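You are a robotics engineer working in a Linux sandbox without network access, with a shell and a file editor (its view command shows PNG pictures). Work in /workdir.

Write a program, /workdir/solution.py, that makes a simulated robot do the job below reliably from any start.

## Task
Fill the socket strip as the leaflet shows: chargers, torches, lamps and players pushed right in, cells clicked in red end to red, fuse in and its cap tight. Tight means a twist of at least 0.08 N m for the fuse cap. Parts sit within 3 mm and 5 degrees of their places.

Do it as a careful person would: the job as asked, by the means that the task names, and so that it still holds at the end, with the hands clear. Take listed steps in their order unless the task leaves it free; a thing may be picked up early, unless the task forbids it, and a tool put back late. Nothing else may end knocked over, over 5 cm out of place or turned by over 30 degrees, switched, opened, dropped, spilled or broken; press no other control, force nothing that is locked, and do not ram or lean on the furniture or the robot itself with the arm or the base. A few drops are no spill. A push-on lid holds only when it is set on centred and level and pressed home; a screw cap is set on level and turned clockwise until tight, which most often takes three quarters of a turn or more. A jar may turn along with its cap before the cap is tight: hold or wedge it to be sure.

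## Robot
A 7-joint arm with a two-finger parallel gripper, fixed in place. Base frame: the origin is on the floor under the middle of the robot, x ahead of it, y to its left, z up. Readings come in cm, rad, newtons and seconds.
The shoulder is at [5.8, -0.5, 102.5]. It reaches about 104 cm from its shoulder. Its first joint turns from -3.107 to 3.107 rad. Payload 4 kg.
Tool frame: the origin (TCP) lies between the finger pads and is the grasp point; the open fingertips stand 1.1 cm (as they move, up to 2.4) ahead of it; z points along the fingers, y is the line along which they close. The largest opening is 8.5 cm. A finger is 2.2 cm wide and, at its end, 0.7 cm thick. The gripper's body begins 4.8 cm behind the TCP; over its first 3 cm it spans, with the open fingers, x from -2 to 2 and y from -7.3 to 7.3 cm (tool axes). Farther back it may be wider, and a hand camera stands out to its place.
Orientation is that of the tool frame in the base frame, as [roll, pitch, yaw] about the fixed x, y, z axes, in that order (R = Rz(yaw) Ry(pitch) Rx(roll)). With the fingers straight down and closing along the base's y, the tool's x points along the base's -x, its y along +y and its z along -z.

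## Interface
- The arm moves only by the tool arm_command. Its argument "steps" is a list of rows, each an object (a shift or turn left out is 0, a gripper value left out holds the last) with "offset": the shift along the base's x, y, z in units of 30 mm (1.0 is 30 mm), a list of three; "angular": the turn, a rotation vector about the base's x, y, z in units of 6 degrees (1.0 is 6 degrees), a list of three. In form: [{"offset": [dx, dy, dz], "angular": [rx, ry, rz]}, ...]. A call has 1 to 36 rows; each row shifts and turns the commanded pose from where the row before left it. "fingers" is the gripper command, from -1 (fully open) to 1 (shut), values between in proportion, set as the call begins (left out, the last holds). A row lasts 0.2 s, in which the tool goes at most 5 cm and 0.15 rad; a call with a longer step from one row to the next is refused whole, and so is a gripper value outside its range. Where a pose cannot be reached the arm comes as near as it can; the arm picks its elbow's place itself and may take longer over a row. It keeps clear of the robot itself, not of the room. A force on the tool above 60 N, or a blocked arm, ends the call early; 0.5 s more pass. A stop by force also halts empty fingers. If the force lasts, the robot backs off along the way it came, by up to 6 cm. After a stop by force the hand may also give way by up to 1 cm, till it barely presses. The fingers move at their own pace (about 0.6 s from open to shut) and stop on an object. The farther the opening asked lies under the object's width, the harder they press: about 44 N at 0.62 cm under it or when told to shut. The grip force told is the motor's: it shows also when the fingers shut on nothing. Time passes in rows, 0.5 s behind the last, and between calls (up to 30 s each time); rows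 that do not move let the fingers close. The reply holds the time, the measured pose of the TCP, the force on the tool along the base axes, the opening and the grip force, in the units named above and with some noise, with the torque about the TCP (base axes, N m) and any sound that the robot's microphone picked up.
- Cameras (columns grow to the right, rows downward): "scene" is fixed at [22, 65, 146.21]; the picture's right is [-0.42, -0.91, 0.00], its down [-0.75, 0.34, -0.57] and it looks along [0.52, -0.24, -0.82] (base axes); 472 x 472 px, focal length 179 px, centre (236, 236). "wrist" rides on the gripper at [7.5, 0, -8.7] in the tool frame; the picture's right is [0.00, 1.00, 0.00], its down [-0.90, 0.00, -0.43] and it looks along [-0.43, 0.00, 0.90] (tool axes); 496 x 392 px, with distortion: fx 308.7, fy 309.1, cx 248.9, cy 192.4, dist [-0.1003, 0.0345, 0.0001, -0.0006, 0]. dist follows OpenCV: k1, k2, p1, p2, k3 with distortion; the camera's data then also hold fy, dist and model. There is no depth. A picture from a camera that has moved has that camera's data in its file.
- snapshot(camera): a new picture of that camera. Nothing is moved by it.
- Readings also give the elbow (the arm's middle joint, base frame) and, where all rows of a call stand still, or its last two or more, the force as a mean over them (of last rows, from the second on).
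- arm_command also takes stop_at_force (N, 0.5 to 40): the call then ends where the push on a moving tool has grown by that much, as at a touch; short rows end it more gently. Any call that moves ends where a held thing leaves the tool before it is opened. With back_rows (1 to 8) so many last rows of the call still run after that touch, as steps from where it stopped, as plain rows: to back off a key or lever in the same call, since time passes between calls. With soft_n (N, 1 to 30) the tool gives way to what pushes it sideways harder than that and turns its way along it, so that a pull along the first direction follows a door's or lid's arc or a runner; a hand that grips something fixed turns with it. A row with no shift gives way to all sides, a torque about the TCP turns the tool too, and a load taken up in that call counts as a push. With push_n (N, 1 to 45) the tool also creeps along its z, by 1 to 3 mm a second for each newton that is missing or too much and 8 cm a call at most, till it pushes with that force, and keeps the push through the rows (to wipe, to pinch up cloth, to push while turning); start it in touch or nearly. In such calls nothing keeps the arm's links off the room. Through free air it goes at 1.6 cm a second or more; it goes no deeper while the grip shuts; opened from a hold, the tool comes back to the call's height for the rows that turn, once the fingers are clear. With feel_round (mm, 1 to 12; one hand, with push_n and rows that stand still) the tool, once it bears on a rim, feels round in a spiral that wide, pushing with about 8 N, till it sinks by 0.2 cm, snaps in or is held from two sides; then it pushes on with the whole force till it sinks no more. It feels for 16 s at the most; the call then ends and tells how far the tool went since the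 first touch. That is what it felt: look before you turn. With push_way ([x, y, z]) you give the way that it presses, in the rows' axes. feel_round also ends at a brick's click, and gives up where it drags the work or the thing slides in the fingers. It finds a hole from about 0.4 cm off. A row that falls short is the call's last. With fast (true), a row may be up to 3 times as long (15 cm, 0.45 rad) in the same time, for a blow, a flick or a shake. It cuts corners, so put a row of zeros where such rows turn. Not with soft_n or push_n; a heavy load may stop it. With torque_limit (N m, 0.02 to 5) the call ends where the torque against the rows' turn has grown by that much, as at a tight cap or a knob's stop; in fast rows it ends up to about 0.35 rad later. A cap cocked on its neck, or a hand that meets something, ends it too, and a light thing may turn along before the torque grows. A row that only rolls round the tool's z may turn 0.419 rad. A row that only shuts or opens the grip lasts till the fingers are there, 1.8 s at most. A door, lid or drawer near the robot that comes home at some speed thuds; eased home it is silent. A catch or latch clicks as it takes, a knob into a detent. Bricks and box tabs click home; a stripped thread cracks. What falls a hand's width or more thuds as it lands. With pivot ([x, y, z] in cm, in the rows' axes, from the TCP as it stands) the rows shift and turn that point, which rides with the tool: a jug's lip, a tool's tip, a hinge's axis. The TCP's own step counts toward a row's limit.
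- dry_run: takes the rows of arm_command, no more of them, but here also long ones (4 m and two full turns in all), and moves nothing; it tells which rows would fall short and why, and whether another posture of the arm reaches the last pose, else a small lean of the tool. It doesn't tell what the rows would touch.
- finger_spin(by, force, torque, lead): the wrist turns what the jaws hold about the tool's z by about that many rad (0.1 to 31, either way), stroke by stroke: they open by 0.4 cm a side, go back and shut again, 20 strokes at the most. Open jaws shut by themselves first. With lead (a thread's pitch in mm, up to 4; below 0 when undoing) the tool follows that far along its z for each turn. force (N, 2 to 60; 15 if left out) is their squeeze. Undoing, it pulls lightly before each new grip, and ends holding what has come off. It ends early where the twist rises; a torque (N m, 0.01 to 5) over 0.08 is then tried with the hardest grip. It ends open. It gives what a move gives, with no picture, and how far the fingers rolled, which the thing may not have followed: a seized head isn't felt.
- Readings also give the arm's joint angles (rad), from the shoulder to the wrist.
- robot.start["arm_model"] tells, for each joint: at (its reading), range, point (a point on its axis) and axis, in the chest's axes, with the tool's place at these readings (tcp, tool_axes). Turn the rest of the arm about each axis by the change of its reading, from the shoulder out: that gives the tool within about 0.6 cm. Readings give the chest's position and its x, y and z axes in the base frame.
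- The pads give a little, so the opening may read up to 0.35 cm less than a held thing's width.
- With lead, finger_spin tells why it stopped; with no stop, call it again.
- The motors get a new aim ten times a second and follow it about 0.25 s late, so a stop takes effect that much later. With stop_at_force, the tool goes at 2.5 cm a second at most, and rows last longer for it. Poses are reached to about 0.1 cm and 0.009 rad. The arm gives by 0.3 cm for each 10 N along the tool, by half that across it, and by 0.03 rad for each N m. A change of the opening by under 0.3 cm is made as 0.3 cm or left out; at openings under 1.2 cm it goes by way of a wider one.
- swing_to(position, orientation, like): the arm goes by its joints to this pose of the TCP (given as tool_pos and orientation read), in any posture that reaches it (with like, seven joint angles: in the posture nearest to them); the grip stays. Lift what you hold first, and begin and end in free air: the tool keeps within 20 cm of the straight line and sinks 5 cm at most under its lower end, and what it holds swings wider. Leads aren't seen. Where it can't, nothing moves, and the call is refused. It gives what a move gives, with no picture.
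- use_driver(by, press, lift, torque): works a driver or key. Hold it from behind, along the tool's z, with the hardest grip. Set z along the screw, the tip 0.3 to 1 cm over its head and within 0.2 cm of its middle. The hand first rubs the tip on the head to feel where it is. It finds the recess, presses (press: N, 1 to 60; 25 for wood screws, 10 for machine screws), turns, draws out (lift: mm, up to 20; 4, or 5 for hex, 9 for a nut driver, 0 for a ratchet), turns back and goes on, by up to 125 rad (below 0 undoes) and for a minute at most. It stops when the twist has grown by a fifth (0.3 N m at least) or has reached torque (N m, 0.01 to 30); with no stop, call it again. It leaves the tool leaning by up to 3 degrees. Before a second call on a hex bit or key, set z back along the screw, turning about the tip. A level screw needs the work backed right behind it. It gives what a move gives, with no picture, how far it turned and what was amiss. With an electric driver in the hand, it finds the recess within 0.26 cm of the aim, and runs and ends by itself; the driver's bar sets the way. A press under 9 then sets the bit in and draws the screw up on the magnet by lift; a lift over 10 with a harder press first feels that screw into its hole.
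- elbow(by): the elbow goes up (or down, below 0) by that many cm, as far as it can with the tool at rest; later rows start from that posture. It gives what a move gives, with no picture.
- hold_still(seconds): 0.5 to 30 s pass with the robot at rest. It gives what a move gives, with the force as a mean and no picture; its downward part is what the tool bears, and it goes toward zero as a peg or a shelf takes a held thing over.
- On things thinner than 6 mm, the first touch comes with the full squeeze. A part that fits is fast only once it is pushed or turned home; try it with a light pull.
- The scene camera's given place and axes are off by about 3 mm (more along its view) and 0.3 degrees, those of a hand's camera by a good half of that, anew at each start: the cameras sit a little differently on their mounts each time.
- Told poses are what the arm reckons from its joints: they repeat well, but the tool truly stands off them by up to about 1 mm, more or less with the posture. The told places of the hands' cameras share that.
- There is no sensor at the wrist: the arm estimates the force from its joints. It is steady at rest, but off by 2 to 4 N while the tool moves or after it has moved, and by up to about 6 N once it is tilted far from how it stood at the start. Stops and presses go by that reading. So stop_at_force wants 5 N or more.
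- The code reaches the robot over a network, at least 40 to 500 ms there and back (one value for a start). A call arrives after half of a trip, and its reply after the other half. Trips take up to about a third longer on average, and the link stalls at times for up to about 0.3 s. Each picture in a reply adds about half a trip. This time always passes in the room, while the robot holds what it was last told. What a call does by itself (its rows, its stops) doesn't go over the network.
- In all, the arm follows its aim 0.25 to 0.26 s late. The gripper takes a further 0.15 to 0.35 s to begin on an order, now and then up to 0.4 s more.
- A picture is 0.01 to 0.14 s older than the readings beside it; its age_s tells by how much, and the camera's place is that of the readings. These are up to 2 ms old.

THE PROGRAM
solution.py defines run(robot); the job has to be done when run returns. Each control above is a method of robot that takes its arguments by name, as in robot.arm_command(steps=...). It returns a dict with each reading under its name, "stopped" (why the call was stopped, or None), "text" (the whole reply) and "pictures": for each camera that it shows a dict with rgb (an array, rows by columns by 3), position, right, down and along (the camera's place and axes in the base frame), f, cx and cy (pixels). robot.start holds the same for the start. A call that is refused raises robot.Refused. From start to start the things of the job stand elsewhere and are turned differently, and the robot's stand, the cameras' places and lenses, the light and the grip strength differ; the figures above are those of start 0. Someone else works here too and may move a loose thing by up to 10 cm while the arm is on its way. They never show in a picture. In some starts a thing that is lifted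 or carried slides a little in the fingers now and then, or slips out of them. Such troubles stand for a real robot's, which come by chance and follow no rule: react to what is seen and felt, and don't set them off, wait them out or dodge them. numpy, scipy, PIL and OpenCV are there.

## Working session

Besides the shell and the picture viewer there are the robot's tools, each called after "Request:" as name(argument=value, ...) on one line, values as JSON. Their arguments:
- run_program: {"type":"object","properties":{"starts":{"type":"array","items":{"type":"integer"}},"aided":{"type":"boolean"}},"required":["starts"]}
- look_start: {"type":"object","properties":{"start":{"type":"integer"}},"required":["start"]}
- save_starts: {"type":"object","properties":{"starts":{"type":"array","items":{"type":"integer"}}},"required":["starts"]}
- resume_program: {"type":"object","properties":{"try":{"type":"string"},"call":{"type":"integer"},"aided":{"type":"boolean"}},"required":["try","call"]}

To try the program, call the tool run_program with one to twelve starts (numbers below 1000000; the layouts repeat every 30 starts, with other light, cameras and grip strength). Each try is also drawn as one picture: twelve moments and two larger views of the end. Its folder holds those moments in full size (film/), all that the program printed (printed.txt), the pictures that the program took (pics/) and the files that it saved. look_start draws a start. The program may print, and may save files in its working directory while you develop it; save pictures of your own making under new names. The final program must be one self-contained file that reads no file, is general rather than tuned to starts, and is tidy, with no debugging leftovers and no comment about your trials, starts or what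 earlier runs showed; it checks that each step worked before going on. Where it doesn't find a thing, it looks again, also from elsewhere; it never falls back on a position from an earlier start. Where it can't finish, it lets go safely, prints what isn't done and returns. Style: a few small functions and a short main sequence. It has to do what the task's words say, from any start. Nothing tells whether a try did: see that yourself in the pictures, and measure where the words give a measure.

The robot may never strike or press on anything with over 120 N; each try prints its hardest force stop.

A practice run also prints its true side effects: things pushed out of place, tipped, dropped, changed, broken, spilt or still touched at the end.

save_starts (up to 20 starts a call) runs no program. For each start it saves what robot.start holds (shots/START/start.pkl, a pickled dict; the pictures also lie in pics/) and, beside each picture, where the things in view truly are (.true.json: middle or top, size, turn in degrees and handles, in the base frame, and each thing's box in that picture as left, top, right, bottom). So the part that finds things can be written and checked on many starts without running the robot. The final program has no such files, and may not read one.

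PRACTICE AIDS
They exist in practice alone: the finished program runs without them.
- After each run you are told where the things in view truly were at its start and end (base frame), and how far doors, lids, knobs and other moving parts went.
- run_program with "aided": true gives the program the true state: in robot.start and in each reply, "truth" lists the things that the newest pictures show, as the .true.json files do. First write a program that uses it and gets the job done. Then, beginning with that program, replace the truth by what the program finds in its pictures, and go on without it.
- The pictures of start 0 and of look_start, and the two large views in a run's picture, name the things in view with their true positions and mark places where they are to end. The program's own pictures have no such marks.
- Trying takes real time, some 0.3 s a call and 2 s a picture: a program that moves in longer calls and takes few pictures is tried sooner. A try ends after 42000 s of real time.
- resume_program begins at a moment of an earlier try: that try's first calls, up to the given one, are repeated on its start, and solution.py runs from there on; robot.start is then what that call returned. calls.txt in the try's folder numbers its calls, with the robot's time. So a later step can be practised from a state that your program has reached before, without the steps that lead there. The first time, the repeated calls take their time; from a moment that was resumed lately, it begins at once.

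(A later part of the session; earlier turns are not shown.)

Request:
run_program(starts=[137,138,139,140,141,142,143,144,145,146,147,148])

```text
start 137: the program ran to its end; ended at 1503 s after 822 calls; force stops 0; side effects: none; picture: runs/044_start137/film.png
truly, at the start (base frame, cm): fuse middle [55.9, 4.3, 75.1], turned -45.0 degrees; black usb charger middle [44.7, 27.5, 76.7], turned -45.0 degrees; red usb torch middle [23.2, 29.8, 73.8], turned 140.0 degrees; green usb lamp middle [18.4, 41.7, 77.7], turned -45.0 degrees; teal cell charger middle [59.3, 12.8, 76.9], turned -45.0 degrees; rechargeable cell middle [47.5, 15.7, 74.9], turned -47.0 degrees; rechargeable cell middle [43.6, 13.3, 74.9], turned 135.0 degrees; white usb charger middle [24.6, 49.5, 75.4], turned -147.0 degrees; blue usb player middle [32.5, 27.6, 76.9], turned -45.0 degrees; yellow usb torch middle [21.9, 38.2, 77.1], turned -45.0 degrees; purple cell charger middle [37.3, 34.9, 76.9], turned -45.0 degrees; rechargeable cell middle [52.7, 10.4, 74.9], turned 135.0 degrees; rechargeable cell middle [49.8, 7.4, 74.9], turned -45.0 degrees; grey usb charger middle [52.0, 20.1, 76.7], turned -45.0 degrees; pink usb player middle [36.1, 24.1, 76.9], turned -45.0 degrees; orange usb lamp middle [25.4, 34.7, 77.7], turned -45.0 degrees
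truly, at the end (base frame, cm): black usb charger middle [41.9, 43.6, 77.7], turned -45.0 degrees; red usb torch middle [41.0, 44.6, 83.2], turned -45.0 degrees; green usb lamp middle [42.9, 42.7, 83.8], turned -45.0 degrees; teal cell charger middle [47.6, 37.9, 77.9], turned -45.0 degrees; rechargeable cell middle [60.4, 27.4, 80.5], turned -45.0 degrees; rechargeable cell middle [46.6, 36.9, 80.5], turned -45.0 degrees; white usb charger middle [53.5, 32.1, 77.7], turned -45.0 degrees; blue usb player middle [52.5, 33.0, 83.0], turned -45.0 degrees; yellow usb torch middle [54.5, 31.1, 83.2], turned 135.0 degrees; purple cell charger middle [59.3, 26.3, 77.9], turned -45.0 degrees; rechargeable cell middle [48.7, 39.0, 80.5], turned -45.0 degrees; rechargeable cell middle [58.2, 25.3, 80.6], turned -45.0 degrees; grey usb charger middle [65.1, 20.5, 77.7], turned -45.0 degrees; pink usb player middle [64.1, 21.5, 83.0], turned -45.0 degrees; orange usb lamp middle [66.2, 19.4, 83.8], turned 135.0 degrees; fuse cap middle [35.5, 50.0, 78.1], turned 87.0 degrees
All parts are in.

start 138: the program ran to its end; ended at 1608 s after 883 calls; force stops 0; side effects: none; picture: runs/044_start138/film.png
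truly, at the start (base frame, cm): fuse middle [48.8, 18.4, 75.1], turned -45.0 degrees; black usb charger middle [37.6, 41.6, 76.7], turned -45.0 degrees; red usb torch middle [21.9, 45.3, 77.1], turned -45.0 degrees; green usb lamp middle [11.3, 55.9, 77.7], turned -45.0 degrees; teal cell charger middle [60.3, 19.7, 75.6], turned 82.0 degrees; rechargeable cell middle [39.8, 30.6, 74.9], turned -45.0 degrees; rechargeable cell middle [36.5, 27.4, 74.9], turned 135.0 degrees; white usb charger middle [22.9, 56.3, 76.7], turned -45.0 degrees; blue usb player middle [25.4, 41.7, 76.9], turned -45.0 degrees; yellow usb torch middle [14.1, 45.5, 73.8], turned 9.0 degrees; purple cell charger middle [30.2, 49.0, 76.9], turned -45.0 degrees; rechargeable cell middle [45.7, 24.5, 74.9], turned 135.0 degrees; rechargeable cell middle [42.7, 21.5, 74.9], turned -45.0 degrees; grey usb charger middle [45.0, 34.2, 76.7], turned -45.0 degrees; pink usb player middle [29.0, 38.2, 76.9], turned -45.0 degrees; orange usb lamp middle [18.4, 48.8, 77.7], turned -45.0 degrees
truly, at the end (base frame, cm): black usb charger middle [34.8, 57.8, 77.7], turned -45.0 degrees; red usb torch middle [33.9, 58.8, 83.2], turned -45.0 degrees; green usb lamp middle [35.8, 56.9, 83.8], turned -45.0 degrees; teal cell charger middle [40.6, 52.1, 77.9], turned -45.0 degrees; rechargeable cell middle [41.6, 53.2, 80.5], turned -45.0 degrees; rechargeable cell middle [39.5, 51.0, 80.5], turned -45.0 degrees; white usb charger middle [46.4, 46.2, 77.7], turned -45.0 degrees; blue usb player middle [45.5, 47.2, 83.0], turned -45.0 degrees; yellow usb torch middle [47.4, 45.2, 83.2], turned 134.0 degrees; purple cell charger middle [52.2, 40.5, 77.9], turned -45.0 degrees; rechargeable cell middle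 [53.3, 41.6, 80.5], turned -45.0 degrees; rechargeable cell middle [51.2, 39.5, 80.6], turned -45.0 degrees; grey usb charger middle [58.0, 34.6, 77.7], turned -45.0 degrees; pink usb player middle [57.1, 35.6, 83.0], turned -45.0 degrees; orange usb lamp middle [59.0, 33.6, 83.8], turned 135.0 degrees; fuse cap middle [28.5, 64.1, 78.1], turned 178.0 degrees
All parts are in.

start 139: the program ran to its end; ended at 1703 s after 823 calls; force stops 0; side effects: none; picture: runs/044_start139/film.png
truly, at the start (base frame, cm): fuse middle [66.5, 14.9, 75.1], turned -45.0 degrees; black usb charger middle [55.3, 38.1, 76.7], turned -45.0 degrees; red usb torch middle [41.9, 44.9, 73.8], turned -39.0 degrees; green usb lamp middle [29.0, 52.3, 77.7], turned -45.0 degrees; teal cell charger middle [72.9, 18.9, 76.8], turned -114.0 degrees; rechargeable cell middle [57.5, 27.1, 74.9], turned -45.0 degrees; rechargeable cell middle [54.2, 23.9, 74.9], turned 135.0 degrees; white usb charger middle [42.1, 57.2, 76.7], turned 72.0 degrees; blue usb player middle [43.1, 38.2, 76.9], turned -45.0 degrees; yellow usb torch middle [31.5, 42.9, 73.8], turned 3.0 degrees; purple cell charger middle [50.0, 43.1, 76.9], turned -47.0 degrees; rechargeable cell middle [63.3, 21.0, 74.9], turned 135.0 degrees; rechargeable cell middle [60.4, 18.0, 74.9], turned -45.0 degrees; grey usb charger middle [62.6, 30.7, 76.7], turned -45.0 degrees; pink usb player middle [46.7, 34.7, 76.9], turned -45.0 degrees; orange usb lamp middle [36.0, 45.3, 77.7], turned -45.0 degrees
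truly, at the end (base frame, cm): black usb charger middle [52.5, 54.3, 77.7], turned -45.0 degrees; red usb torch middle [51.5, 55.2, 83.2], turned -45.0 degrees; green usb lamp middle [53.5, 53.3, 83.8], turned -45.0 degrees; teal cell charger middle [58.3, 48.5, 77.9], turned -45.0 degrees; rechargeable cell middle [59.3, 49.6, 80.5], turned -45.0 degrees; rechargeable cell middle [57.2, 47.5, 80.5], turned -45.0 degrees; white usb charger middle [64.1, 42.7, 77.7], turned -45.0 degrees; blue usb player middle [63.1, 43.8, 83.0], turned -45.0 degrees; yellow usb torch middle [65.1, 41.7, 83.2], turned -45.0 degrees; purple cell charger middle [69.8, 36.9, 77.9], turned -45.0 degrees; rechargeable cell middle [70.9, 38.0, 80.6], turned -45.0 degrees; rechargeable cell middle [68.8, 35.9, 80.5], turned -45.0 degrees; grey usb charger middle [75.7, 31.1, 77.7], turned -45.0 degrees; pink usb player middle [74.8, 32.1, 83.0], turned -45.0 degrees; orange usb lamp middle [76.8, 30.1, 83.8], turned -45.0 degrees; fuse cap middle [46.1, 60.6, 78.1], turned -60.0 degrees
All parts are in.

start 140: the program ran to its end; ended at 1314 s after 801 calls; force stops 0; side effects: none; picture: runs/044_start140/film.png
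truly, at the start (base frame, cm): black usb charger middle [48.2, 45.1, 76.7], turned -45.0 degrees; red usb torch middle [32.5, 48.8, 77.1], turned -45.0 degrees; green usb lamp middle [21.9, 59.4, 77.7], turned -45.0 degrees; teal cell charger middle [66.9, 28.5, 76.9], turned 145.0 degrees; rechargeable cell middle [50.4, 34.1, 74.9], turned -45.0 degrees; rechargeable cell middle [47.2, 30.9, 74.9], turned 135.0 degrees; white usb charger middle [33.5, 59.8, 76.7], turned -45.0 degrees; blue usb player middle [36.0, 45.3, 76.9], turned -45.0 degrees; yellow usb torch middle [26.4, 61.6, 73.8], turned 114.0 degrees; purple cell charger middle [42.2, 50.7, 76.9], turned 145.0 degrees; rechargeable cell middle [56.3, 28.0, 74.9], turned 135.0 degrees; rechargeable cell middle [53.3, 25.0, 74.9], turned -45.0 degrees; grey usb charger middle [57.8, 39.5, 76.6], turned -31.0 degrees; pink usb player middle [39.6, 41.7, 76.9], turned -45.0 degrees; orange usb lamp middle [29.0, 52.3, 77.7], turned -45.0 degrees; fuse cap middle [62.9, 14.2, 74.6], turned 92.0 degrees
truly, at the end (base frame, cm): black usb charger middle [45.4, 61.3, 77.7], turned -45.0 degrees; red usb torch middle [44.4, 62.2, 83.2], turned -46.0 degrees; green usb lamp middle [46.5, 60.4, 83.8], turned -45.0 degrees; teal cell charger middle [51.2, 55.6, 77.9], turned -45.0 degrees; rechargeable cell middle [63.9, 45.1, 80.5], turned -45.0 degrees; rechargeable cell middle [50.2, 54.6, 80.5], turned -45.0 degrees; white usb charger middle [57.0, 49.7, 77.7], turned -45.0 degrees; blue usb player middle [56.1, 50.8, 83.0], turned -45.0 degrees; yellow usb torch middle [58.0, 48.8, 83.2], turned 135.0 degrees; purple cell charger middle [62.8, 44.0, 77.9], turned -45.0 degrees; rechargeable cell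 middle [52.3, 56.7, 80.5], turned -45.0 degrees; rechargeable cell middle [61.8, 43.0, 80.6], turned -45.0 degrees; grey usb charger middle [68.6, 38.1, 77.7], turned -45.0 degrees; pink usb player middle [67.7, 39.1, 83.0], turned -45.0 degrees; orange usb lamp middle [69.7, 37.2, 83.8], turned -45.0 degrees; fuse cap middle [39.1, 67.7, 78.1], turned -127.0 degrees
All parts are in.

start 141: the program ran to its end; ended at 1273 s after 699 calls; force stops 0; side effects: none; picture: runs/044_start141/film.png
truly, at the start (base frame, cm): fuse middle [55.9, 11.3, 75.1], turned -45.0 degrees; black usb charger middle [44.7, 34.5, 76.7], turned -45.0 degrees; red usb torch middle [32.3, 24.4, 73.8], turned -135.0 degrees; green usb lamp middle [18.4, 48.8, 77.7], turned -45.0 degrees; teal cell charger middle [59.3, 19.9, 76.9], turned -45.0 degrees; rechargeable cell middle [46.9, 23.5, 74.9], turned -45.0 degrees; rechargeable cell middle [43.8, 20.1, 74.9], turned 135.0 degrees; white usb charger middle [31.2, 48.5, 76.7], turned 5.0 degrees; blue usb player middle [32.5, 34.7, 76.9], turned -45.0 degrees; yellow usb torch middle [19.0, 42.1, 73.8], turned -60.0 degrees; purple cell charger middle [37.2, 41.9, 76.9], turned -45.0 degrees; rechargeable cell middle [52.7, 17.4, 74.9], turned 135.0 degrees; rechargeable cell middle [49.8, 14.4, 74.9], turned -45.0 degrees; grey usb charger middle [52.0, 27.2, 76.7], turned -45.0 degrees; pink usb player middle [36.1, 31.1, 76.9], turned -45.0 degrees; orange usb lamp middle [25.4, 41.7, 77.7], turned -45.0 degrees
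truly, at the end (base frame, cm): black usb charger middle [41.9, 50.7, 77.7], turned -45.0 degrees; red usb torch middle [40.9, 51.7, 83.2], turned -45.0 degrees; green usb lamp middle [42.9, 49.8, 83.8], turned -45.0 degrees; teal cell charger middle [47.6, 45.0, 77.9], turned -45.0 degrees; rechargeable cell middle [60.3, 34.5, 80.5], turned -45.0 degrees; rechargeable cell middle [58.2, 32.4, 80.5], turned -45.0 degrees; white usb charger middle [53.5, 39.1, 77.7], turned -45.0 degrees; blue usb player middle [52.5, 40.1, 83.0], turned -45.0 degrees; yellow usb torch middle [54.5, 38.2, 83.2], turned -45.0 degrees; purple cell charger middle [59.2, 33.4, 77.9], turned -45.0 degrees; rechargeable cell middle [48.7, 46.1, 80.5], turned -45.0 degrees; rechargeable cell middle [46.6, 43.9, 80.5], turned -45.0 degrees; grey usb charger middle [65.1, 27.5, 77.7], turned -45.0 degrees; pink usb player middle [64.2, 28.5, 83.0], turned -45.0 degrees; orange usb lamp middle [66.1, 26.5, 83.8], turned 135.0 degrees; fuse cap middle [35.5, 57.1, 78.1], turned 130.0 degrees
All parts are in.

start 142: the program ran to its end; ended at 1562 s after 747 calls; force stops 0; side effects: none; picture: runs/044_start142/film.png
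truly, at the start (base frame, cm): fuse middle [52.3, 14.9, 75.1], turned -45.0 degrees; black usb charger middle [39.4, 40.3, 76.7], turned -32.0 degrees; red usb torch middle [25.5, 31.0, 73.7], turned -135.0 degrees; green usb lamp middle [14.8, 52.3, 77.7], turned -45.0 degrees; teal cell charger middle [60.7, 21.9, 76.9], turned 120.0 degrees; rechargeable cell middle [43.3, 27.1, 74.9], turned -45.0 degrees; rechargeable cell middle [40.1, 23.9, 74.9], turned 135.0 degrees; white usb charger middle [29.3, 55.1, 76.7], turned -157.0 degrees; blue usb player middle [29.0, 38.2, 76.9], turned -45.0 degrees; yellow usb torch middle [19.1, 39.5, 73.8], turned -38.0 degrees; purple cell charger middle [33.7, 45.5, 76.9], turned -45.0 degrees; rechargeable cell middle [49.2, 21.0, 74.9], turned 135.0 degrees; rechargeable cell middle [46.2, 18.0, 74.9], turned -45.0 degrees; grey usb charger middle [48.5, 30.7, 76.7], turned -45.0 degrees; pink usb player middle [32.5, 34.7, 76.9], turned -45.0 degrees; orange usb lamp middle [21.9, 45.3, 77.7], turned -45.0 degrees
truly, at the end (base frame, cm): black usb charger middle [38.4, 54.3, 77.7], turned -45.0 degrees; red usb torch middle [37.4, 55.3, 83.2], turned -44.0 degrees; green usb lamp middle [39.3, 53.3, 83.8], turned -45.0 degrees; teal cell charger middle [44.1, 48.5, 77.9], turned -45.0 degrees; rechargeable cell middle [45.2, 49.6, 80.5], turned -45.0 degrees; rechargeable cell middle [43.1, 47.5, 80.5], turned -45.0 degrees; white usb charger middle [50.0, 42.7, 77.7], turned -45.0 degrees; blue usb player middle [49.0, 43.6, 83.0], turned -45.0 degrees; yellow usb torch middle [51.0, 41.7, 83.2], turned 135.0 degrees; purple cell charger middle [55.7, 36.9, 77.9], turned -45.0 degrees; rechargeable cell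 middle [56.8, 38.0, 80.5], turned -45.0 degrees; rechargeable cell middle [54.7, 35.9, 80.5], turned -45.0 degrees; grey usb charger middle [61.6, 31.1, 77.7], turned -45.0 degrees; pink usb player middle [60.6, 32.1, 83.0], turned -45.0 degrees; orange usb lamp middle [62.7, 30.0, 83.8], turned -45.0 degrees; fuse cap middle [32.0, 60.6, 78.1], turned -177.0 degrees
All parts are in.

start 143: the program ran to its end; ended at 16360 s after 10624 calls; force stops 0; side effects: none; picture: runs/044_start143/film.png
truly, at the start (base frame, cm): black usb charger middle [41.1, 45.1, 76.7], turned -45.0 degrees; red usb torch middle [25.4, 48.8, 77.1], turned -45.0 degrees; green usb lamp middle [14.8, 59.4, 77.7], turned -45.0 degrees; teal cell charger middle [55.8, 30.5, 76.9], turned -45.0 degrees; rechargeable cell middle [44.0, 33.3, 74.9], turned -44.0 degrees; rechargeable cell middle [40.5, 30.5, 74.9], turned 134.0 degrees; white usb charger middle [28.0, 61.1, 76.7], turned -156.0 degrees; blue usb player middle [29.0, 45.3, 76.9], turned -45.0 degrees; yellow usb torch middle [16.7, 53.0, 73.8], turned 138.0 degrees; purple cell charger middle [33.7, 52.6, 76.9], turned -45.0 degrees; rechargeable cell middle [49.2, 28.0, 74.9], turned 135.0 degrees; rechargeable cell middle [46.2, 25.0, 74.9], turned -45.0 degrees; grey usb charger middle [48.5, 37.8, 76.7], turned -45.0 degrees; pink usb player middle [32.5, 41.7, 76.9], turned -45.0 degrees; orange usb lamp middle [21.9, 52.3, 77.7], turned -45.0 degrees; fuse cap middle [64.5, 24.3, 74.1], turned 129.0 degrees
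truly, at the end (base frame, cm): fuse middle [33.8, 66.5, 77.1], turned -66.0 degrees; black usb charger middle [27.2, 72.8, 75.6], turned 45.0 degrees; red usb torch middle [25.4, 48.8, 77.1], turned -45.0 degrees; green usb lamp middle [14.8, 59.4, 77.7], turned -45.0 degrees; teal cell charger middle [46.1, 40.0, 76.9], turned -53.0 degrees; rechargeable cell middle [44.0, 33.3, 74.9], turned -44.0 degrees; rechargeable cell middle [40.5, 30.5, 74.9], turned 134.0 degrees; white usb charger middle [19.7, 66.9, 75.9], turned 3.0 degrees; blue usb player middle [29.0, 45.3, 76.9], turned -45.0 degrees; yellow usb torch middle [16.7, 53.0, 73.8], turned 138.0 degrees; purple cell charger middle [64.0, 45.5, 76.1], turned -44.0 degrees; rechargeable cell middle [49.2, 28.0, 74.9], turned 135.0 degrees; rechargeable cell middle [46.2, 25.0, 74.9], turned -45.0 degrees; grey usb charger middle [32.3, 54.0, 76.7], turned 134.0 degrees; pink usb player middle [32.5, 41.7, 76.9], turned -45.0 degrees; orange usb lamp middle [21.9, 52.3, 77.7], turned -45.0 degrees
Not done: fuse, fuse cap, black charger, teal charger, white charger, purple charger, grey charger, cell 1, cell 2, cell 3, cell 4, blue player, red torch, green lamp, pink player, orange lamp, yellow torch.

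start 144: the program ran to its end; ended at 1503 s after 742 calls; force stops 0; side effects: none; picture: runs/044_start144/film.png
truly, at the start (base frame, cm): fuse middle [59.4, 7.8, 75.1], turned -45.0 degrees; black usb charger middle [46.0, 31.4, 76.6], turned 120.0 degrees; red usb torch middle [32.5, 34.7, 77.1], turned -45.0 degrees; green usb lamp middle [21.9, 45.3, 77.7], turned -45.0 degrees; teal cell charger middle [62.9, 16.4, 76.9], turned -45.0 degrees; rechargeable cell middle [50.4, 20.0, 74.9], turned -45.0 degrees; rechargeable cell middle [47.2, 16.8, 74.9], turned 135.0 degrees; white usb charger middle [33.5, 45.7, 76.7], turned -45.0 degrees; blue usb player middle [36.1, 31.1, 76.9], turned -45.0 degrees; yellow usb torch middle [26.2, 32.7, 73.8], turned -72.0 degrees; purple cell charger middle [40.8, 38.4, 76.9], turned -45.0 degrees; rechargeable cell middle [56.3, 13.9, 74.9], turned 135.0 degrees; rechargeable cell middle [53.3, 10.9, 74.9], turned -45.0 degrees; grey usb charger middle [55.6, 23.6, 76.7], turned -45.0 degrees; pink usb player middle [39.6, 27.6, 76.9], turned -45.0 degrees; orange usb lamp middle [29.0, 38.2, 77.7], turned -45.0 degrees
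truly, at the end (base frame, cm): black usb charger middle [45.5, 47.2, 77.7], turned -45.0 degrees; red usb torch middle [44.5, 48.2, 83.2], turned -45.0 degrees; green usb lamp middle [46.5, 46.2, 83.8], turned -45.0 degrees; teal cell charger middle [51.2, 41.5, 77.9], turned -45.0 degrees; rechargeable cell middle [52.3, 42.5, 80.5], turned -45.0 degrees; rechargeable cell middle [50.2, 40.4, 80.5], turned -45.0 degrees; white usb charger middle [57.1, 35.6, 77.7], turned -45.0 degrees; blue usb player middle [56.1, 36.6, 83.0], turned -45.0 degrees; yellow usb torch middle [58.0, 34.7, 83.2], turned -45.0 degrees; purple cell charger middle [62.8, 29.9, 77.9], turned -45.0 degrees; rechargeable cell middle [63.9, 31.0, 80.5], turned -45.0 degrees; rechargeable cell middle [61.8, 28.8, 80.5], turned -45.0 degrees; grey usb charger middle [68.7, 24.0, 77.7], turned -45.0 degrees; pink usb player middle [67.7, 25.0, 83.0], turned -45.0 degrees; orange usb lamp middle [69.6, 23.1, 83.8], turned 134.0 degrees; fuse cap middle [39.1, 53.5, 78.1], turned 146.0 degrees
All parts are in.

start 145: the program ran to its end; ended at 1451 s after 778 calls; force stops 0; side effects: none; picture: runs/044_start145/film.png
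truly, at the start (base frame, cm): fuse middle [59.4, 14.9, 75.1], turned -45.0 degrees; black usb charger middle [48.2, 38.1, 76.7], turned -45.0 degrees; red usb torch middle [30.1, 34.7, 73.6], turned -108.0 degrees; green usb lamp middle [21.9, 52.3, 77.7], turned -45.0 degrees; teal cell charger middle [62.9, 23.4, 76.9], turned -45.0 degrees; rechargeable cell middle [50.4, 27.1, 74.9], turned -45.0 degrees; rechargeable cell middle [47.2, 23.9, 74.9], turned 135.0 degrees; white usb charger middle [33.5, 52.8, 76.7], turned -45.0 degrees; blue usb player middle [36.0, 38.2, 76.9], turned -45.0 degrees; yellow usb torch middle [21.8, 43.6, 73.8], turned -39.0 degrees; purple cell charger middle [40.8, 45.5, 76.9], turned -45.0 degrees; rechargeable cell middle [56.3, 21.0, 74.9], turned 135.0 degrees; rechargeable cell middle [53.3, 18.0, 74.9], turned -45.0 degrees; grey usb charger middle [55.6, 30.7, 76.7], turned -45.0 degrees; pink usb player middle [39.6, 34.7, 76.9], turned -45.0 degrees; orange usb lamp middle [29.0, 45.3, 77.7], turned -45.0 degrees
truly, at the end (base frame, cm): black usb charger middle [45.4, 54.3, 77.7], turned -45.0 degrees; red usb torch middle [44.5, 55.3, 83.2], turned -45.0 degrees; green usb lamp middle [46.4, 53.3, 83.8], turned -45.0 degrees; teal cell charger middle [51.2, 48.5, 77.9], turned -45.0 degrees; rechargeable cell middle [52.3, 49.6, 80.6], turned -45.0 degrees; rechargeable cell middle [50.1, 47.5, 80.5], turned -45.0 degrees; white usb charger middle [57.0, 42.7, 77.7], turned -45.0 degrees; blue usb player middle [56.1, 43.7, 83.0], turned -45.0 degrees; yellow usb torch middle [58.0, 41.7, 83.2], turned -46.0 degrees; purple cell charger middle [62.8, 36.9, 77.9], turned -45.0 degrees; rechargeable cell middle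 [63.9, 38.0, 80.5], turned -44.0 degrees; rechargeable cell middle [61.8, 35.9, 80.6], turned -45.0 degrees; grey usb charger middle [68.6, 31.1, 77.7], turned -45.0 degrees; pink usb player middle [67.7, 32.1, 83.0], turned -45.0 degrees; orange usb lamp middle [69.6, 30.1, 83.8], turned -45.0 degrees; fuse cap middle [39.1, 60.6, 78.1], turned -97.0 degrees
All parts are in.

start 146: the program ran to its end; ended at 1525 s after 822 calls; force stops 0; side effects: none; picture: runs/044_start146/film.png
truly, at the start (base frame, cm): black usb charger middle [48.2, 38.1, 76.7], turned -45.0 degrees; red usb torch middle [29.3, 40.1, 73.8], turned 134.0 degrees; green usb lamp middle [21.9, 52.3, 77.7], turned -45.0 degrees; teal cell charger middle [78.9, 23.3, 75.6], turned 66.0 degrees; rechargeable cell middle [50.4, 27.1, 74.9], turned -45.0 degrees; rechargeable cell middle [47.2, 23.9, 74.9], turned 135.0 degrees; white usb charger middle [33.5, 52.8, 76.7], turned -45.0 degrees; blue usb player middle [36.0, 38.2, 76.9], turned -45.0 degrees; yellow usb torch middle [21.4, 43.4, 73.6], turned -113.0 degrees; purple cell charger middle [40.8, 45.5, 76.9], turned -45.0 degrees; rechargeable cell middle [56.3, 21.0, 74.9], turned 135.0 degrees; rechargeable cell middle [53.3, 18.0, 74.9], turned -45.0 degrees; grey usb charger middle [55.6, 30.7, 76.7], turned -45.0 degrees; pink usb player middle [39.6, 34.7, 76.9], turned -45.0 degrees; orange usb lamp middle [29.0, 45.3, 77.7], turned -45.0 degrees; fuse cap middle [71.3, 15.9, 74.1], turned 71.0 degrees
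truly, at the end (base frame, cm): black usb charger middle [45.4, 54.3, 77.7], turned -45.0 degrees; red usb torch middle [44.5, 55.2, 83.2], turned -45.0 degrees; green usb lamp middle [46.4, 53.3, 83.8], turned -45.0 degrees; teal cell charger middle [51.2, 48.5, 77.9], turned -45.0 degrees; rechargeable cell middle [63.9, 38.0, 80.5], turned -45.0 degrees; rechargeable cell middle [50.1, 47.5, 80.5], turned -45.0 degrees; white usb charger middle [57.0, 42.7, 77.7], turned -45.0 degrees; blue usb player middle [56.1, 43.7, 83.0], turned -45.0 degrees; yellow usb torch middle [58.0, 41.7, 83.2], turned 135.0 degrees; purple cell charger middle [62.8, 36.9, 77.9], turned -45.0 degrees; rechargeable cell middle [52.2, 49.6, 80.5], turned -45.0 degrees; rechargeable cell middle [61.8, 35.9, 80.6], turned -45.0 degrees; grey usb charger middle [68.7, 31.1, 77.7], turned -45.0 degrees; pink usb player middle [67.7, 32.1, 83.0], turned -45.0 degrees; orange usb lamp middle [69.6, 30.1, 83.8], turned 135.0 degrees; fuse cap middle [39.1, 60.6, 78.1], turned 164.0 degrees
All parts are in.

start 147: the program ran to its end; ended at 1377 s after 798 calls; force stops 0; side effects: none; picture: runs/044_start147/film.png
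truly, at the start (base frame, cm): fuse middle [52.3, 7.8, 75.1], turned -45.0 degrees; black usb charger middle [41.1, 31.0, 76.7], turned -45.0 degrees; red usb torch middle [28.5, 36.8, 73.8], turned -43.0 degrees; green usb lamp middle [14.8, 45.3, 77.7], turned -45.0 degrees; teal cell charger middle [66.5, 11.4, 75.6], turned -31.0 degrees; rechargeable cell middle [43.3, 20.0, 74.9], turned -45.0 degrees; rechargeable cell middle [40.1, 16.8, 74.9], turned 135.0 degrees; white usb charger middle [26.4, 45.7, 76.7], turned -45.0 degrees; blue usb player middle [29.0, 31.1, 76.9], turned -45.0 degrees; yellow usb torch middle [21.7, 33.1, 73.8], turned 136.0 degrees; purple cell charger middle [33.7, 38.4, 76.9], turned -45.0 degrees; rechargeable cell middle [49.2, 13.9, 74.9], turned 135.0 degrees; rechargeable cell middle [46.0, 11.1, 74.9], turned -45.0 degrees; grey usb charger middle [48.5, 23.6, 76.7], turned -45.0 degrees; pink usb player middle [32.5, 27.6, 76.9], turned -45.0 degrees; orange usb lamp middle [21.9, 38.2, 77.7], turned -45.0 degrees
truly, at the end (base frame, cm): black usb charger middle [38.4, 47.2, 77.7], turned -45.0 degrees; red usb torch middle [37.4, 48.2, 83.2], turned -45.0 degrees; green usb lamp middle [39.4, 46.2, 83.8], turned -45.0 degrees; teal cell charger middle [44.1, 41.5, 77.9], turned -45.0 degrees; rechargeable cell middle [45.2, 42.5, 80.6], turned -45.0 degrees; rechargeable cell middle [43.0, 40.4, 80.5], turned -45.0 degrees; white usb charger middle [50.0, 35.6, 77.7], turned -45.0 degrees; blue usb player middle [49.0, 36.6, 83.0], turned -45.0 degrees; yellow usb torch middle [51.0, 34.6, 83.2], turned -45.0 degrees; purple cell charger middle [55.7, 29.9, 77.9], turned -45.0 degrees; rechargeable cell middle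 [56.8, 30.9, 80.6], turned -45.0 degrees; rechargeable cell middle [54.7, 28.8, 80.6], turned -45.0 degrees; grey usb charger middle [61.6, 24.0, 77.7], turned -45.0 degrees; pink usb player middle [60.6, 25.0, 83.0], turned -45.0 degrees; orange usb lamp middle [62.7, 23.0, 83.8], turned 136.0 degrees; fuse cap middle [32.0, 53.5, 78.1], turned 157.0 degrees
All parts are in.

start 148: the program ran to its end; ended at 2025 s after 1028 calls; force stops 0; side effects: none; picture: runs/044_start148/film.png
truly, at the start (base frame, cm): fuse middle [66.5, 14.9, 75.1], turned -45.0 degrees; black usb charger middle [55.3, 38.1, 76.7], turned -45.0 degrees; red usb torch middle [41.1, 34.0, 73.8], turned -37.0 degrees; green usb lamp middle [29.0, 52.3, 77.7], turned -45.0 degrees; teal cell charger middle [77.4, 15.1, 75.6], turned -97.0 degrees; rechargeable cell middle [57.5, 27.1, 74.9], turned -45.0 degrees; rechargeable cell middle [54.2, 23.9, 74.9], turned 135.0 degrees; white usb charger middle [35.4, 63.1, 75.6], turned -103.0 degrees; blue usb player middle [43.1, 38.2, 76.9], turned -45.0 degrees; yellow usb torch middle [30.5, 45.9, 73.8], turned 133.0 degrees; purple cell charger middle [47.9, 45.5, 76.9], turned -45.0 degrees; rechargeable cell middle [63.3, 21.0, 74.9], turned 135.0 degrees; rechargeable cell middle [60.4, 18.0, 74.9], turned -45.0 degrees; grey usb charger middle [62.6, 30.7, 76.7], turned -45.0 degrees; pink usb player middle [46.7, 34.7, 76.9], turned -45.0 degrees; orange usb lamp middle [36.0, 45.3, 77.7], turned -45.0 degrees
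truly, at the end (base frame, cm): black usb charger middle [52.5, 54.3, 77.7], turned -45.0 degrees; red usb torch middle [51.5, 55.2, 83.2], turned 135.0 degrees; green usb lamp middle [53.5, 53.3, 83.8], turned -45.0 degrees; teal cell charger middle [58.3, 48.5, 77.9], turned -45.0 degrees; rechargeable cell middle [70.9, 38.0, 80.5], turned -45.0 degrees; rechargeable cell middle [57.2, 47.5, 80.6], turned -45.0 degrees; white usb charger middle [64.1, 42.7, 77.7], turned -45.0 degrees; blue usb player middle [63.1, 43.7, 83.0], turned -45.0 degrees; yellow usb torch middle [65.1, 41.7, 83.2], turned -44.0 degrees; purple cell charger middle [69.9, 36.9, 77.9], turned -45.0 degrees; rechargeable cell middle [59.3, 49.6, 80.5], turned -45.0 degrees; rechargeable cell middle [68.8, 35.9, 80.5], turned -45.0 degrees; grey usb charger middle [75.7, 31.1, 77.7], turned -45.0 degrees; pink usb player middle [74.7, 32.1, 83.0], turned 135.0 degrees; orange usb lamp middle [76.7, 30.1, 83.8], turned -45.0 degrees; fuse cap middle [46.1, 60.6, 78.1], turned 51.0 degrees
All parts are in.
```

```bash
cd /workdir; head -70 runs/044_start143/log.txt | cut -c1-230; for s in 137 138 139 140 141 142 143 144 145 146 147 148; do head -3 runs/044_start$s/log.txt | grep bench | cut -c1-200; done; grep -h " bench " runs/044_start*/log.txt | cut -c1-200
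```

```text
   6   swing True [-0.   -6.02 34.92] lean 26 slant 0 yaw 90 [1.653, 0.421, -0.199, 1.445, 0.084, 1.283, 1.283] -> [0.972, 0.155, 0.028, 1.677, 0.059, 0.869, -0.145]
   9   swing True [-0.   -6.02 26.92] lean 26 slant 0 yaw 90 [0.972, 0.155, 0.028, 1.677, 0.059, 0.869, -0.145] -> [0.995, 0.258, 0.037, 1.819, 0.11, 0.63, -0.244]
  28 bench [ 42.76  43.43  73.     0.    -0.   -45.37] mount [ 0.07 -0.14  0.6  -0.21 -0.14  0.09] white [169.82 159.   143.3 ]
  28 == FIT fuse #16 view 6
  28 == SURVEY #16
  52   glimpse teal charger 0.80 at [18.3   0.27  3.84] tilt 0 views [13, 14]
  52   glimpse purple charger 0.84 at [-12.9    0.03   3.84] tilt 0 views [13, 14]
  52   glimpse black charger 0.83 at [-2.37  0.17  3.64] tilt 1 views [13, 14]
  52   glimpse white charger 0.86 at [-22.94   1.97   3.65] tilt 0 views [13, 14]
  52   glimpse grey charger 0.86 at [8.01 0.18 3.63] tilt 1 views [13, 14]
  52   glimpse green lamp 0.57 at [-31.02  -8.61   4.76] tilt 0 views [13, 14]
  52   glimpse orange lamp 0.54 at [-21.01  -8.52   5.65] tilt 0 views [13, 14]
  52   glimpse red torch 0.53 at [-16.04  -8.47   5.05] tilt 0 views [13, 14]
  52   glimpse yellow torch 0.71 at [-25.15 -11.81   0.8 ] tilt 85 views [13, 14]
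  52   glimpse blue player 0.54 at [-10.99  -8.49   3.82] tilt 0 views [13, 14]
  52   glimpse pink player 0.60 at [-6.02 -8.46  4.85] tilt 0 views [13, 14]
  52   glimpse cell 1 0.85 at [15.53 -6.14  1.8 ] tilt 98 views [13, 14]
  52   glimpse cell 2 0.84 at [ 7.94 -6.11  1.85] tilt 90 views [13, 14]
  52   glimpse cell 3 0.81 at [  7.61 -10.58   1.83] tilt 92 views [13, 14]
  52   glimpse cell 4 0.81 at [ 15.5  -10.38   1.77] tilt 83 views [13, 14]
  52   glimpse fuse cap 0.75 at [28.82  2.17  1.09] tilt 0 views [13, 14]
  52   glimpse fuse 0.52 at [-31.28  -6.86   1.24] tilt 29 views [13, 14]
  89   find fuse 0.50 at [-22.2   -6.24   3.57] tilt 16 views [15, 16]
  95   find fuse 0.47 at [-30.51  -6.75   1.89] tilt 91 views [17, 18]
 103   find fuse 0.57 at [-21.84   0.16   7.83] tilt 33 views [19, 20]
 110   find fuse 0.52 at [-20.77  -6.5    2.65] tilt 15 views [21, 22]
 117   find fuse 0.49 at [-28.19  -1.97   1.25] tilt 0 views [23, 24]
 117 PRINT fuse: it was not found
 121 == FIT fuse #61 view 24
 121 == SURVEY #61
 140   glimpse teal charger 0.81 at [18.34  0.25  3.85] tilt 0 views [31, 32]
 140   glimpse purple charger 0.84 at [-12.88   0.04   3.84] tilt 0 views [31, 32]
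 140   glimpse black charger 0.83 at [-2.41  0.18  3.64] tilt 1 views [31, 32]
 140   glimpse white charger 0.86 at [-22.94   1.97   3.65] tilt 0 views [31, 32]
 140   glimpse grey charger 0.88 at [8.02 0.18 3.63] tilt 1 views [31, 32]
 140   glimpse green lamp 0.59 at [-31.02  -8.6    4.76] tilt 1 views [31, 32]
 140   glimpse orange lamp 0.52 at [-21.02  -8.53   5.65] tilt 0 views [31, 32]
 140   glimpse red torch 0.53 at [-15.97  -8.45   5.05] tilt 0 views [31, 32]
 140   glimpse yellow torch 0.72 at [-25.16 -11.8    0.8 ] tilt 85 views [31, 32]
 140   glimpse blue player 0.54 at [-10.98  -8.5    3.67] tilt 1 views [31, 32]
 140   glimpse pink player 0.60 at [-5.97 -8.43  4.85] tilt 0 views [31, 32]
 140   glimpse cell 1 0.86 at [15.53 -6.15  1.8 ] tilt 98 views [31, 32]
 140   glimpse cell 2 0.85 at [ 7.94 -6.11  1.85] tilt 90 views [31, 32]
 140   glimpse cell 3 0.82 at [  7.62 -10.57   1.86] tilt 90 views [31, 32]
 140   glimpse cell 4 0.78 at [ 15.52 -10.35   1.78] tilt 83 views [31, 32]
 140   glimpse fuse cap 0.76 at [28.83  2.16  1.09] tilt 0 views [31, 32]
 140   glimpse fuse 0.67 at [22.   -8.25  2.  ] tilt 0 views [31, 32]
 166   find fuse 0.62 at [22.   -8.21  2.  ] tilt 0 views [33, 34]
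 166   plan [22.1  -7.83  4.85] lean 10 slant 0 yaw 75 w 0.6 askew 0 -> goal 1.0s
 173   in_view 0.58 fuse at [22.   -8.21  2.  ] tilt 0 view 35
 178       lower True off [0.1  0.01 0.03] 0.1 F -0.1 J [ 0.53  0.73  0.15  1.79 -0.27  0.46  0.33]
 181   hold 0.42 best 0.42 at 0.0  w 0.59 at [22.07 -8.2   4.47] tilt 0 view 36
 188   hold 0.40 best 0.40 at 0.0  w 0.59 at [-22.27   9.52   7.51] tilt 0 view 37
 188   put [-22.22   9.9    7.84] lean 10 slant 0 yaw 75
 192       lower True off [-0.02 -0.03  0.25] 0.1 F 2.8 J [ 1.32  1.12  0.33  0.77 -0.21  1.14 -0.6 ]
 203   find fuse 0.50  views [38, 39]
 203 == SURVEY #105
 225   glimpse teal charger 0.81 at [18.34  0.25  3.85] tilt 0 views [46, 47]
 225   glimpse purple charger 0.86 at [-12.89   0.03   3.84] tilt 0 views [46, 47]
 225   glimpse black charger 0.80 at [-2.41  0.15  3.65] tilt 0 views [46, 47]
 225   glimpse white charger 0.85 at [-22.93   1.98   3.65] tilt 0 views [46, 47]
 225   glimpse grey charger 0.87 at [8.01 0.19 3.64] tilt 1 views [46, 47]
 225   glimpse green lamp 0.59 at [-31.05  -8.62   4.63] tilt 1 views [46, 47]
 225   glimpse orange lamp 0.54 at [-21.    -8.49   5.65] tilt 0 views [46, 47]
 225   glimpse red torch 0.54 at [-15.91  -8.42   5.05] tilt 0 views [46, 47]
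 225   glimpse yellow torch 0.70 at [-25.15 -11.77   0.8 ] tilt 85 views [46, 47]
 225   glimpse blue player 0.52 at [-11.01  -8.49   3.79] tilt 0 views [46, 47]
 225   glimpse pink player 0.59 at [-6.   -8.43  4.85] tilt 0 views [46, 47]
 225   glimpse cell 1 0.86 at [15.54 -6.16  1.8 ] tilt 98 views [46, 47]
 225   glimpse cell 2 0.86 at [ 7.94 -6.12  1.86] tilt 90 views [46, 47]
  33 bench [ 44.66  27.42  73.    -0.    -0.   -45.01] mount [ 0.1   0.02 -0.37  0.13 -0.11 -0.16] white [174.82 161.   144.92]
  31 bench [ 37.56  41.7   73.     0.    -0.01 -44.92] mount [ 0.11 -0.03  0.33  0.14 -0.17  0.06] white [156.97 140.25 115.6 ]
  37 bench [ 55.27  38.1   73.    -0.01  -0.01 -45.04] mount [-0.08  0.02 -0.   -0.14  0.12  0.17] white [171.   156.36 136.95]
  28 bench [ 48.29  45.16  73.    -0.    -0.01 -45.01] mount [ 0.07 -0.16 -0.01 -0.08 -0.11 -0.05] white [151.15 138.84 124.72]
  33 bench [ 44.77  34.56  73.    -0.    -0.01 -45.07] mount [ 0.19  0.2  -0.22 -0.26 -0.01 -0.08] white [153.96 149.91 139.1 ]
  38 bench [ 41.05  38.15  73.    -0.     0.01 -45.02] mount [ 0.1  -0.05  0.    0.01  0.05  0.13] white [166.23 151.   136.02]
  28 bench [ 42.76  43.43  73.     0.    -0.   -45.37] mount [ 0.07 -0.14  0.6  -0.21 -0.14  0.09] white [169.82 159.   143.3 ]
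  37 bench [ 48.24  31.02  73.    -0.    -0.01 -44.98] mount [ 0.11  0.01 -0.22 -0.02  0.05 -0.18] white [186.93 168.41 151.98]
  32 bench [ 48.21  38.13  73.     0.01   0.01 -45.08] mount [ 0.2  -0.17  0.51 -0.12  0.15 -0.03] white [165.11 152.   135.57]
  32 bench [ 48.1   38.13  73.     0.     0.01 -44.86] mount [-0.03 -0.01 -0.09 -0.13  0.07  0.07] white [165.99 159.36 146.37]
  32 bench [ 41.02  31.04  73.     0.01  -0.01 -44.87] mount [-0.08 -0.03 -0.02 -0.01  0.11 -0.18] white [180.94 167.02 144.87]
  35 bench [ 55.26  38.09  73.     0.    -0.   -44.99] mount [-0.08  0.17  0.01 -0.09 -0.1  -0.15] white [181.59 160.97 137.7 ]
  33 bench [ 44.66  27.42  73.    -0.    -0.   -45.01] mount [ 0.1   0.02 -0.37  0.13 -0.11 -0.16] white [174.82 161.   144.92]
  31 bench [ 37.56  41.7   73.     0.    -0.01 -44.92] mount [ 0.11 -0.03  0.33  0.14 -0.17  0.06] white [156.97 140.25 115.6 ]
  37 bench [ 55.27  38.1   73.    -0.01  -0.01 -45.04] mount [-0.08  0.02 -0.   -0.14  0.12  0.17] white [171.   156.36 136.95]
  28 bench [ 48.29  45.16  73.    -0.    -0.01 -45.01] mount [ 0.07 -0.16 -0.01 -0.08 -0.11 -0.05] white [151.15 138.84 124.72]
  33 bench [ 44.77  34.56  73.    -0.    -0.01 -45.07] mount [ 0.19  0.2  -0.22 -0.26 -0.01 -0.08] white [153.96 149.91 139.1 ]
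  38 bench [ 41.05  38.15  73.    -0.     0.01 -45.02] mount [ 0.1  -0.05  0.    0.01  0.05  0.13] white [166.23 151.   136.02]
  28 bench [ 42.76  43.43  73.     0.    -0.   -45.37] mount [ 0.07 -0.14  0.6  -0.21 -0.14  0.09] white [169.82 159.   143.3 ]
  37 bench [ 48.24  31.02  73.    -0.    -0.01 -44.98] mount [ 0.11  0.01 -0.22 -0.02  0.05 -0.18] white [186.93 168.41 151.98]
  32 bench [ 48.21  38.13  73.     0.01   0.01 -45.08] mount [ 0.2  -0.17  0.51 -0.12  0.15 -0.03] white [165.11 152.   135.57]
  32 bench [ 48.1   38.13  73.     0.     0.01 -44.86] mount [-0.03 -0.01 -0.09 -0.13  0.07  0.07] white [165.99 159.36 146.37]
  32 bench [ 41.02  31.04  73.     0.01  -0.01 -44.87] mount [-0.08 -0.03 -0.02 -0.01  0.11 -0.18] white [180.94 167.02 144.87]
  35 bench [ 55.26  38.09  73.     0.    -0.   -44.99] mount [-0.08  0.17  0.01 -0.09 -0.1  -0.15] white [181.59 160.97 137.7 ]
```

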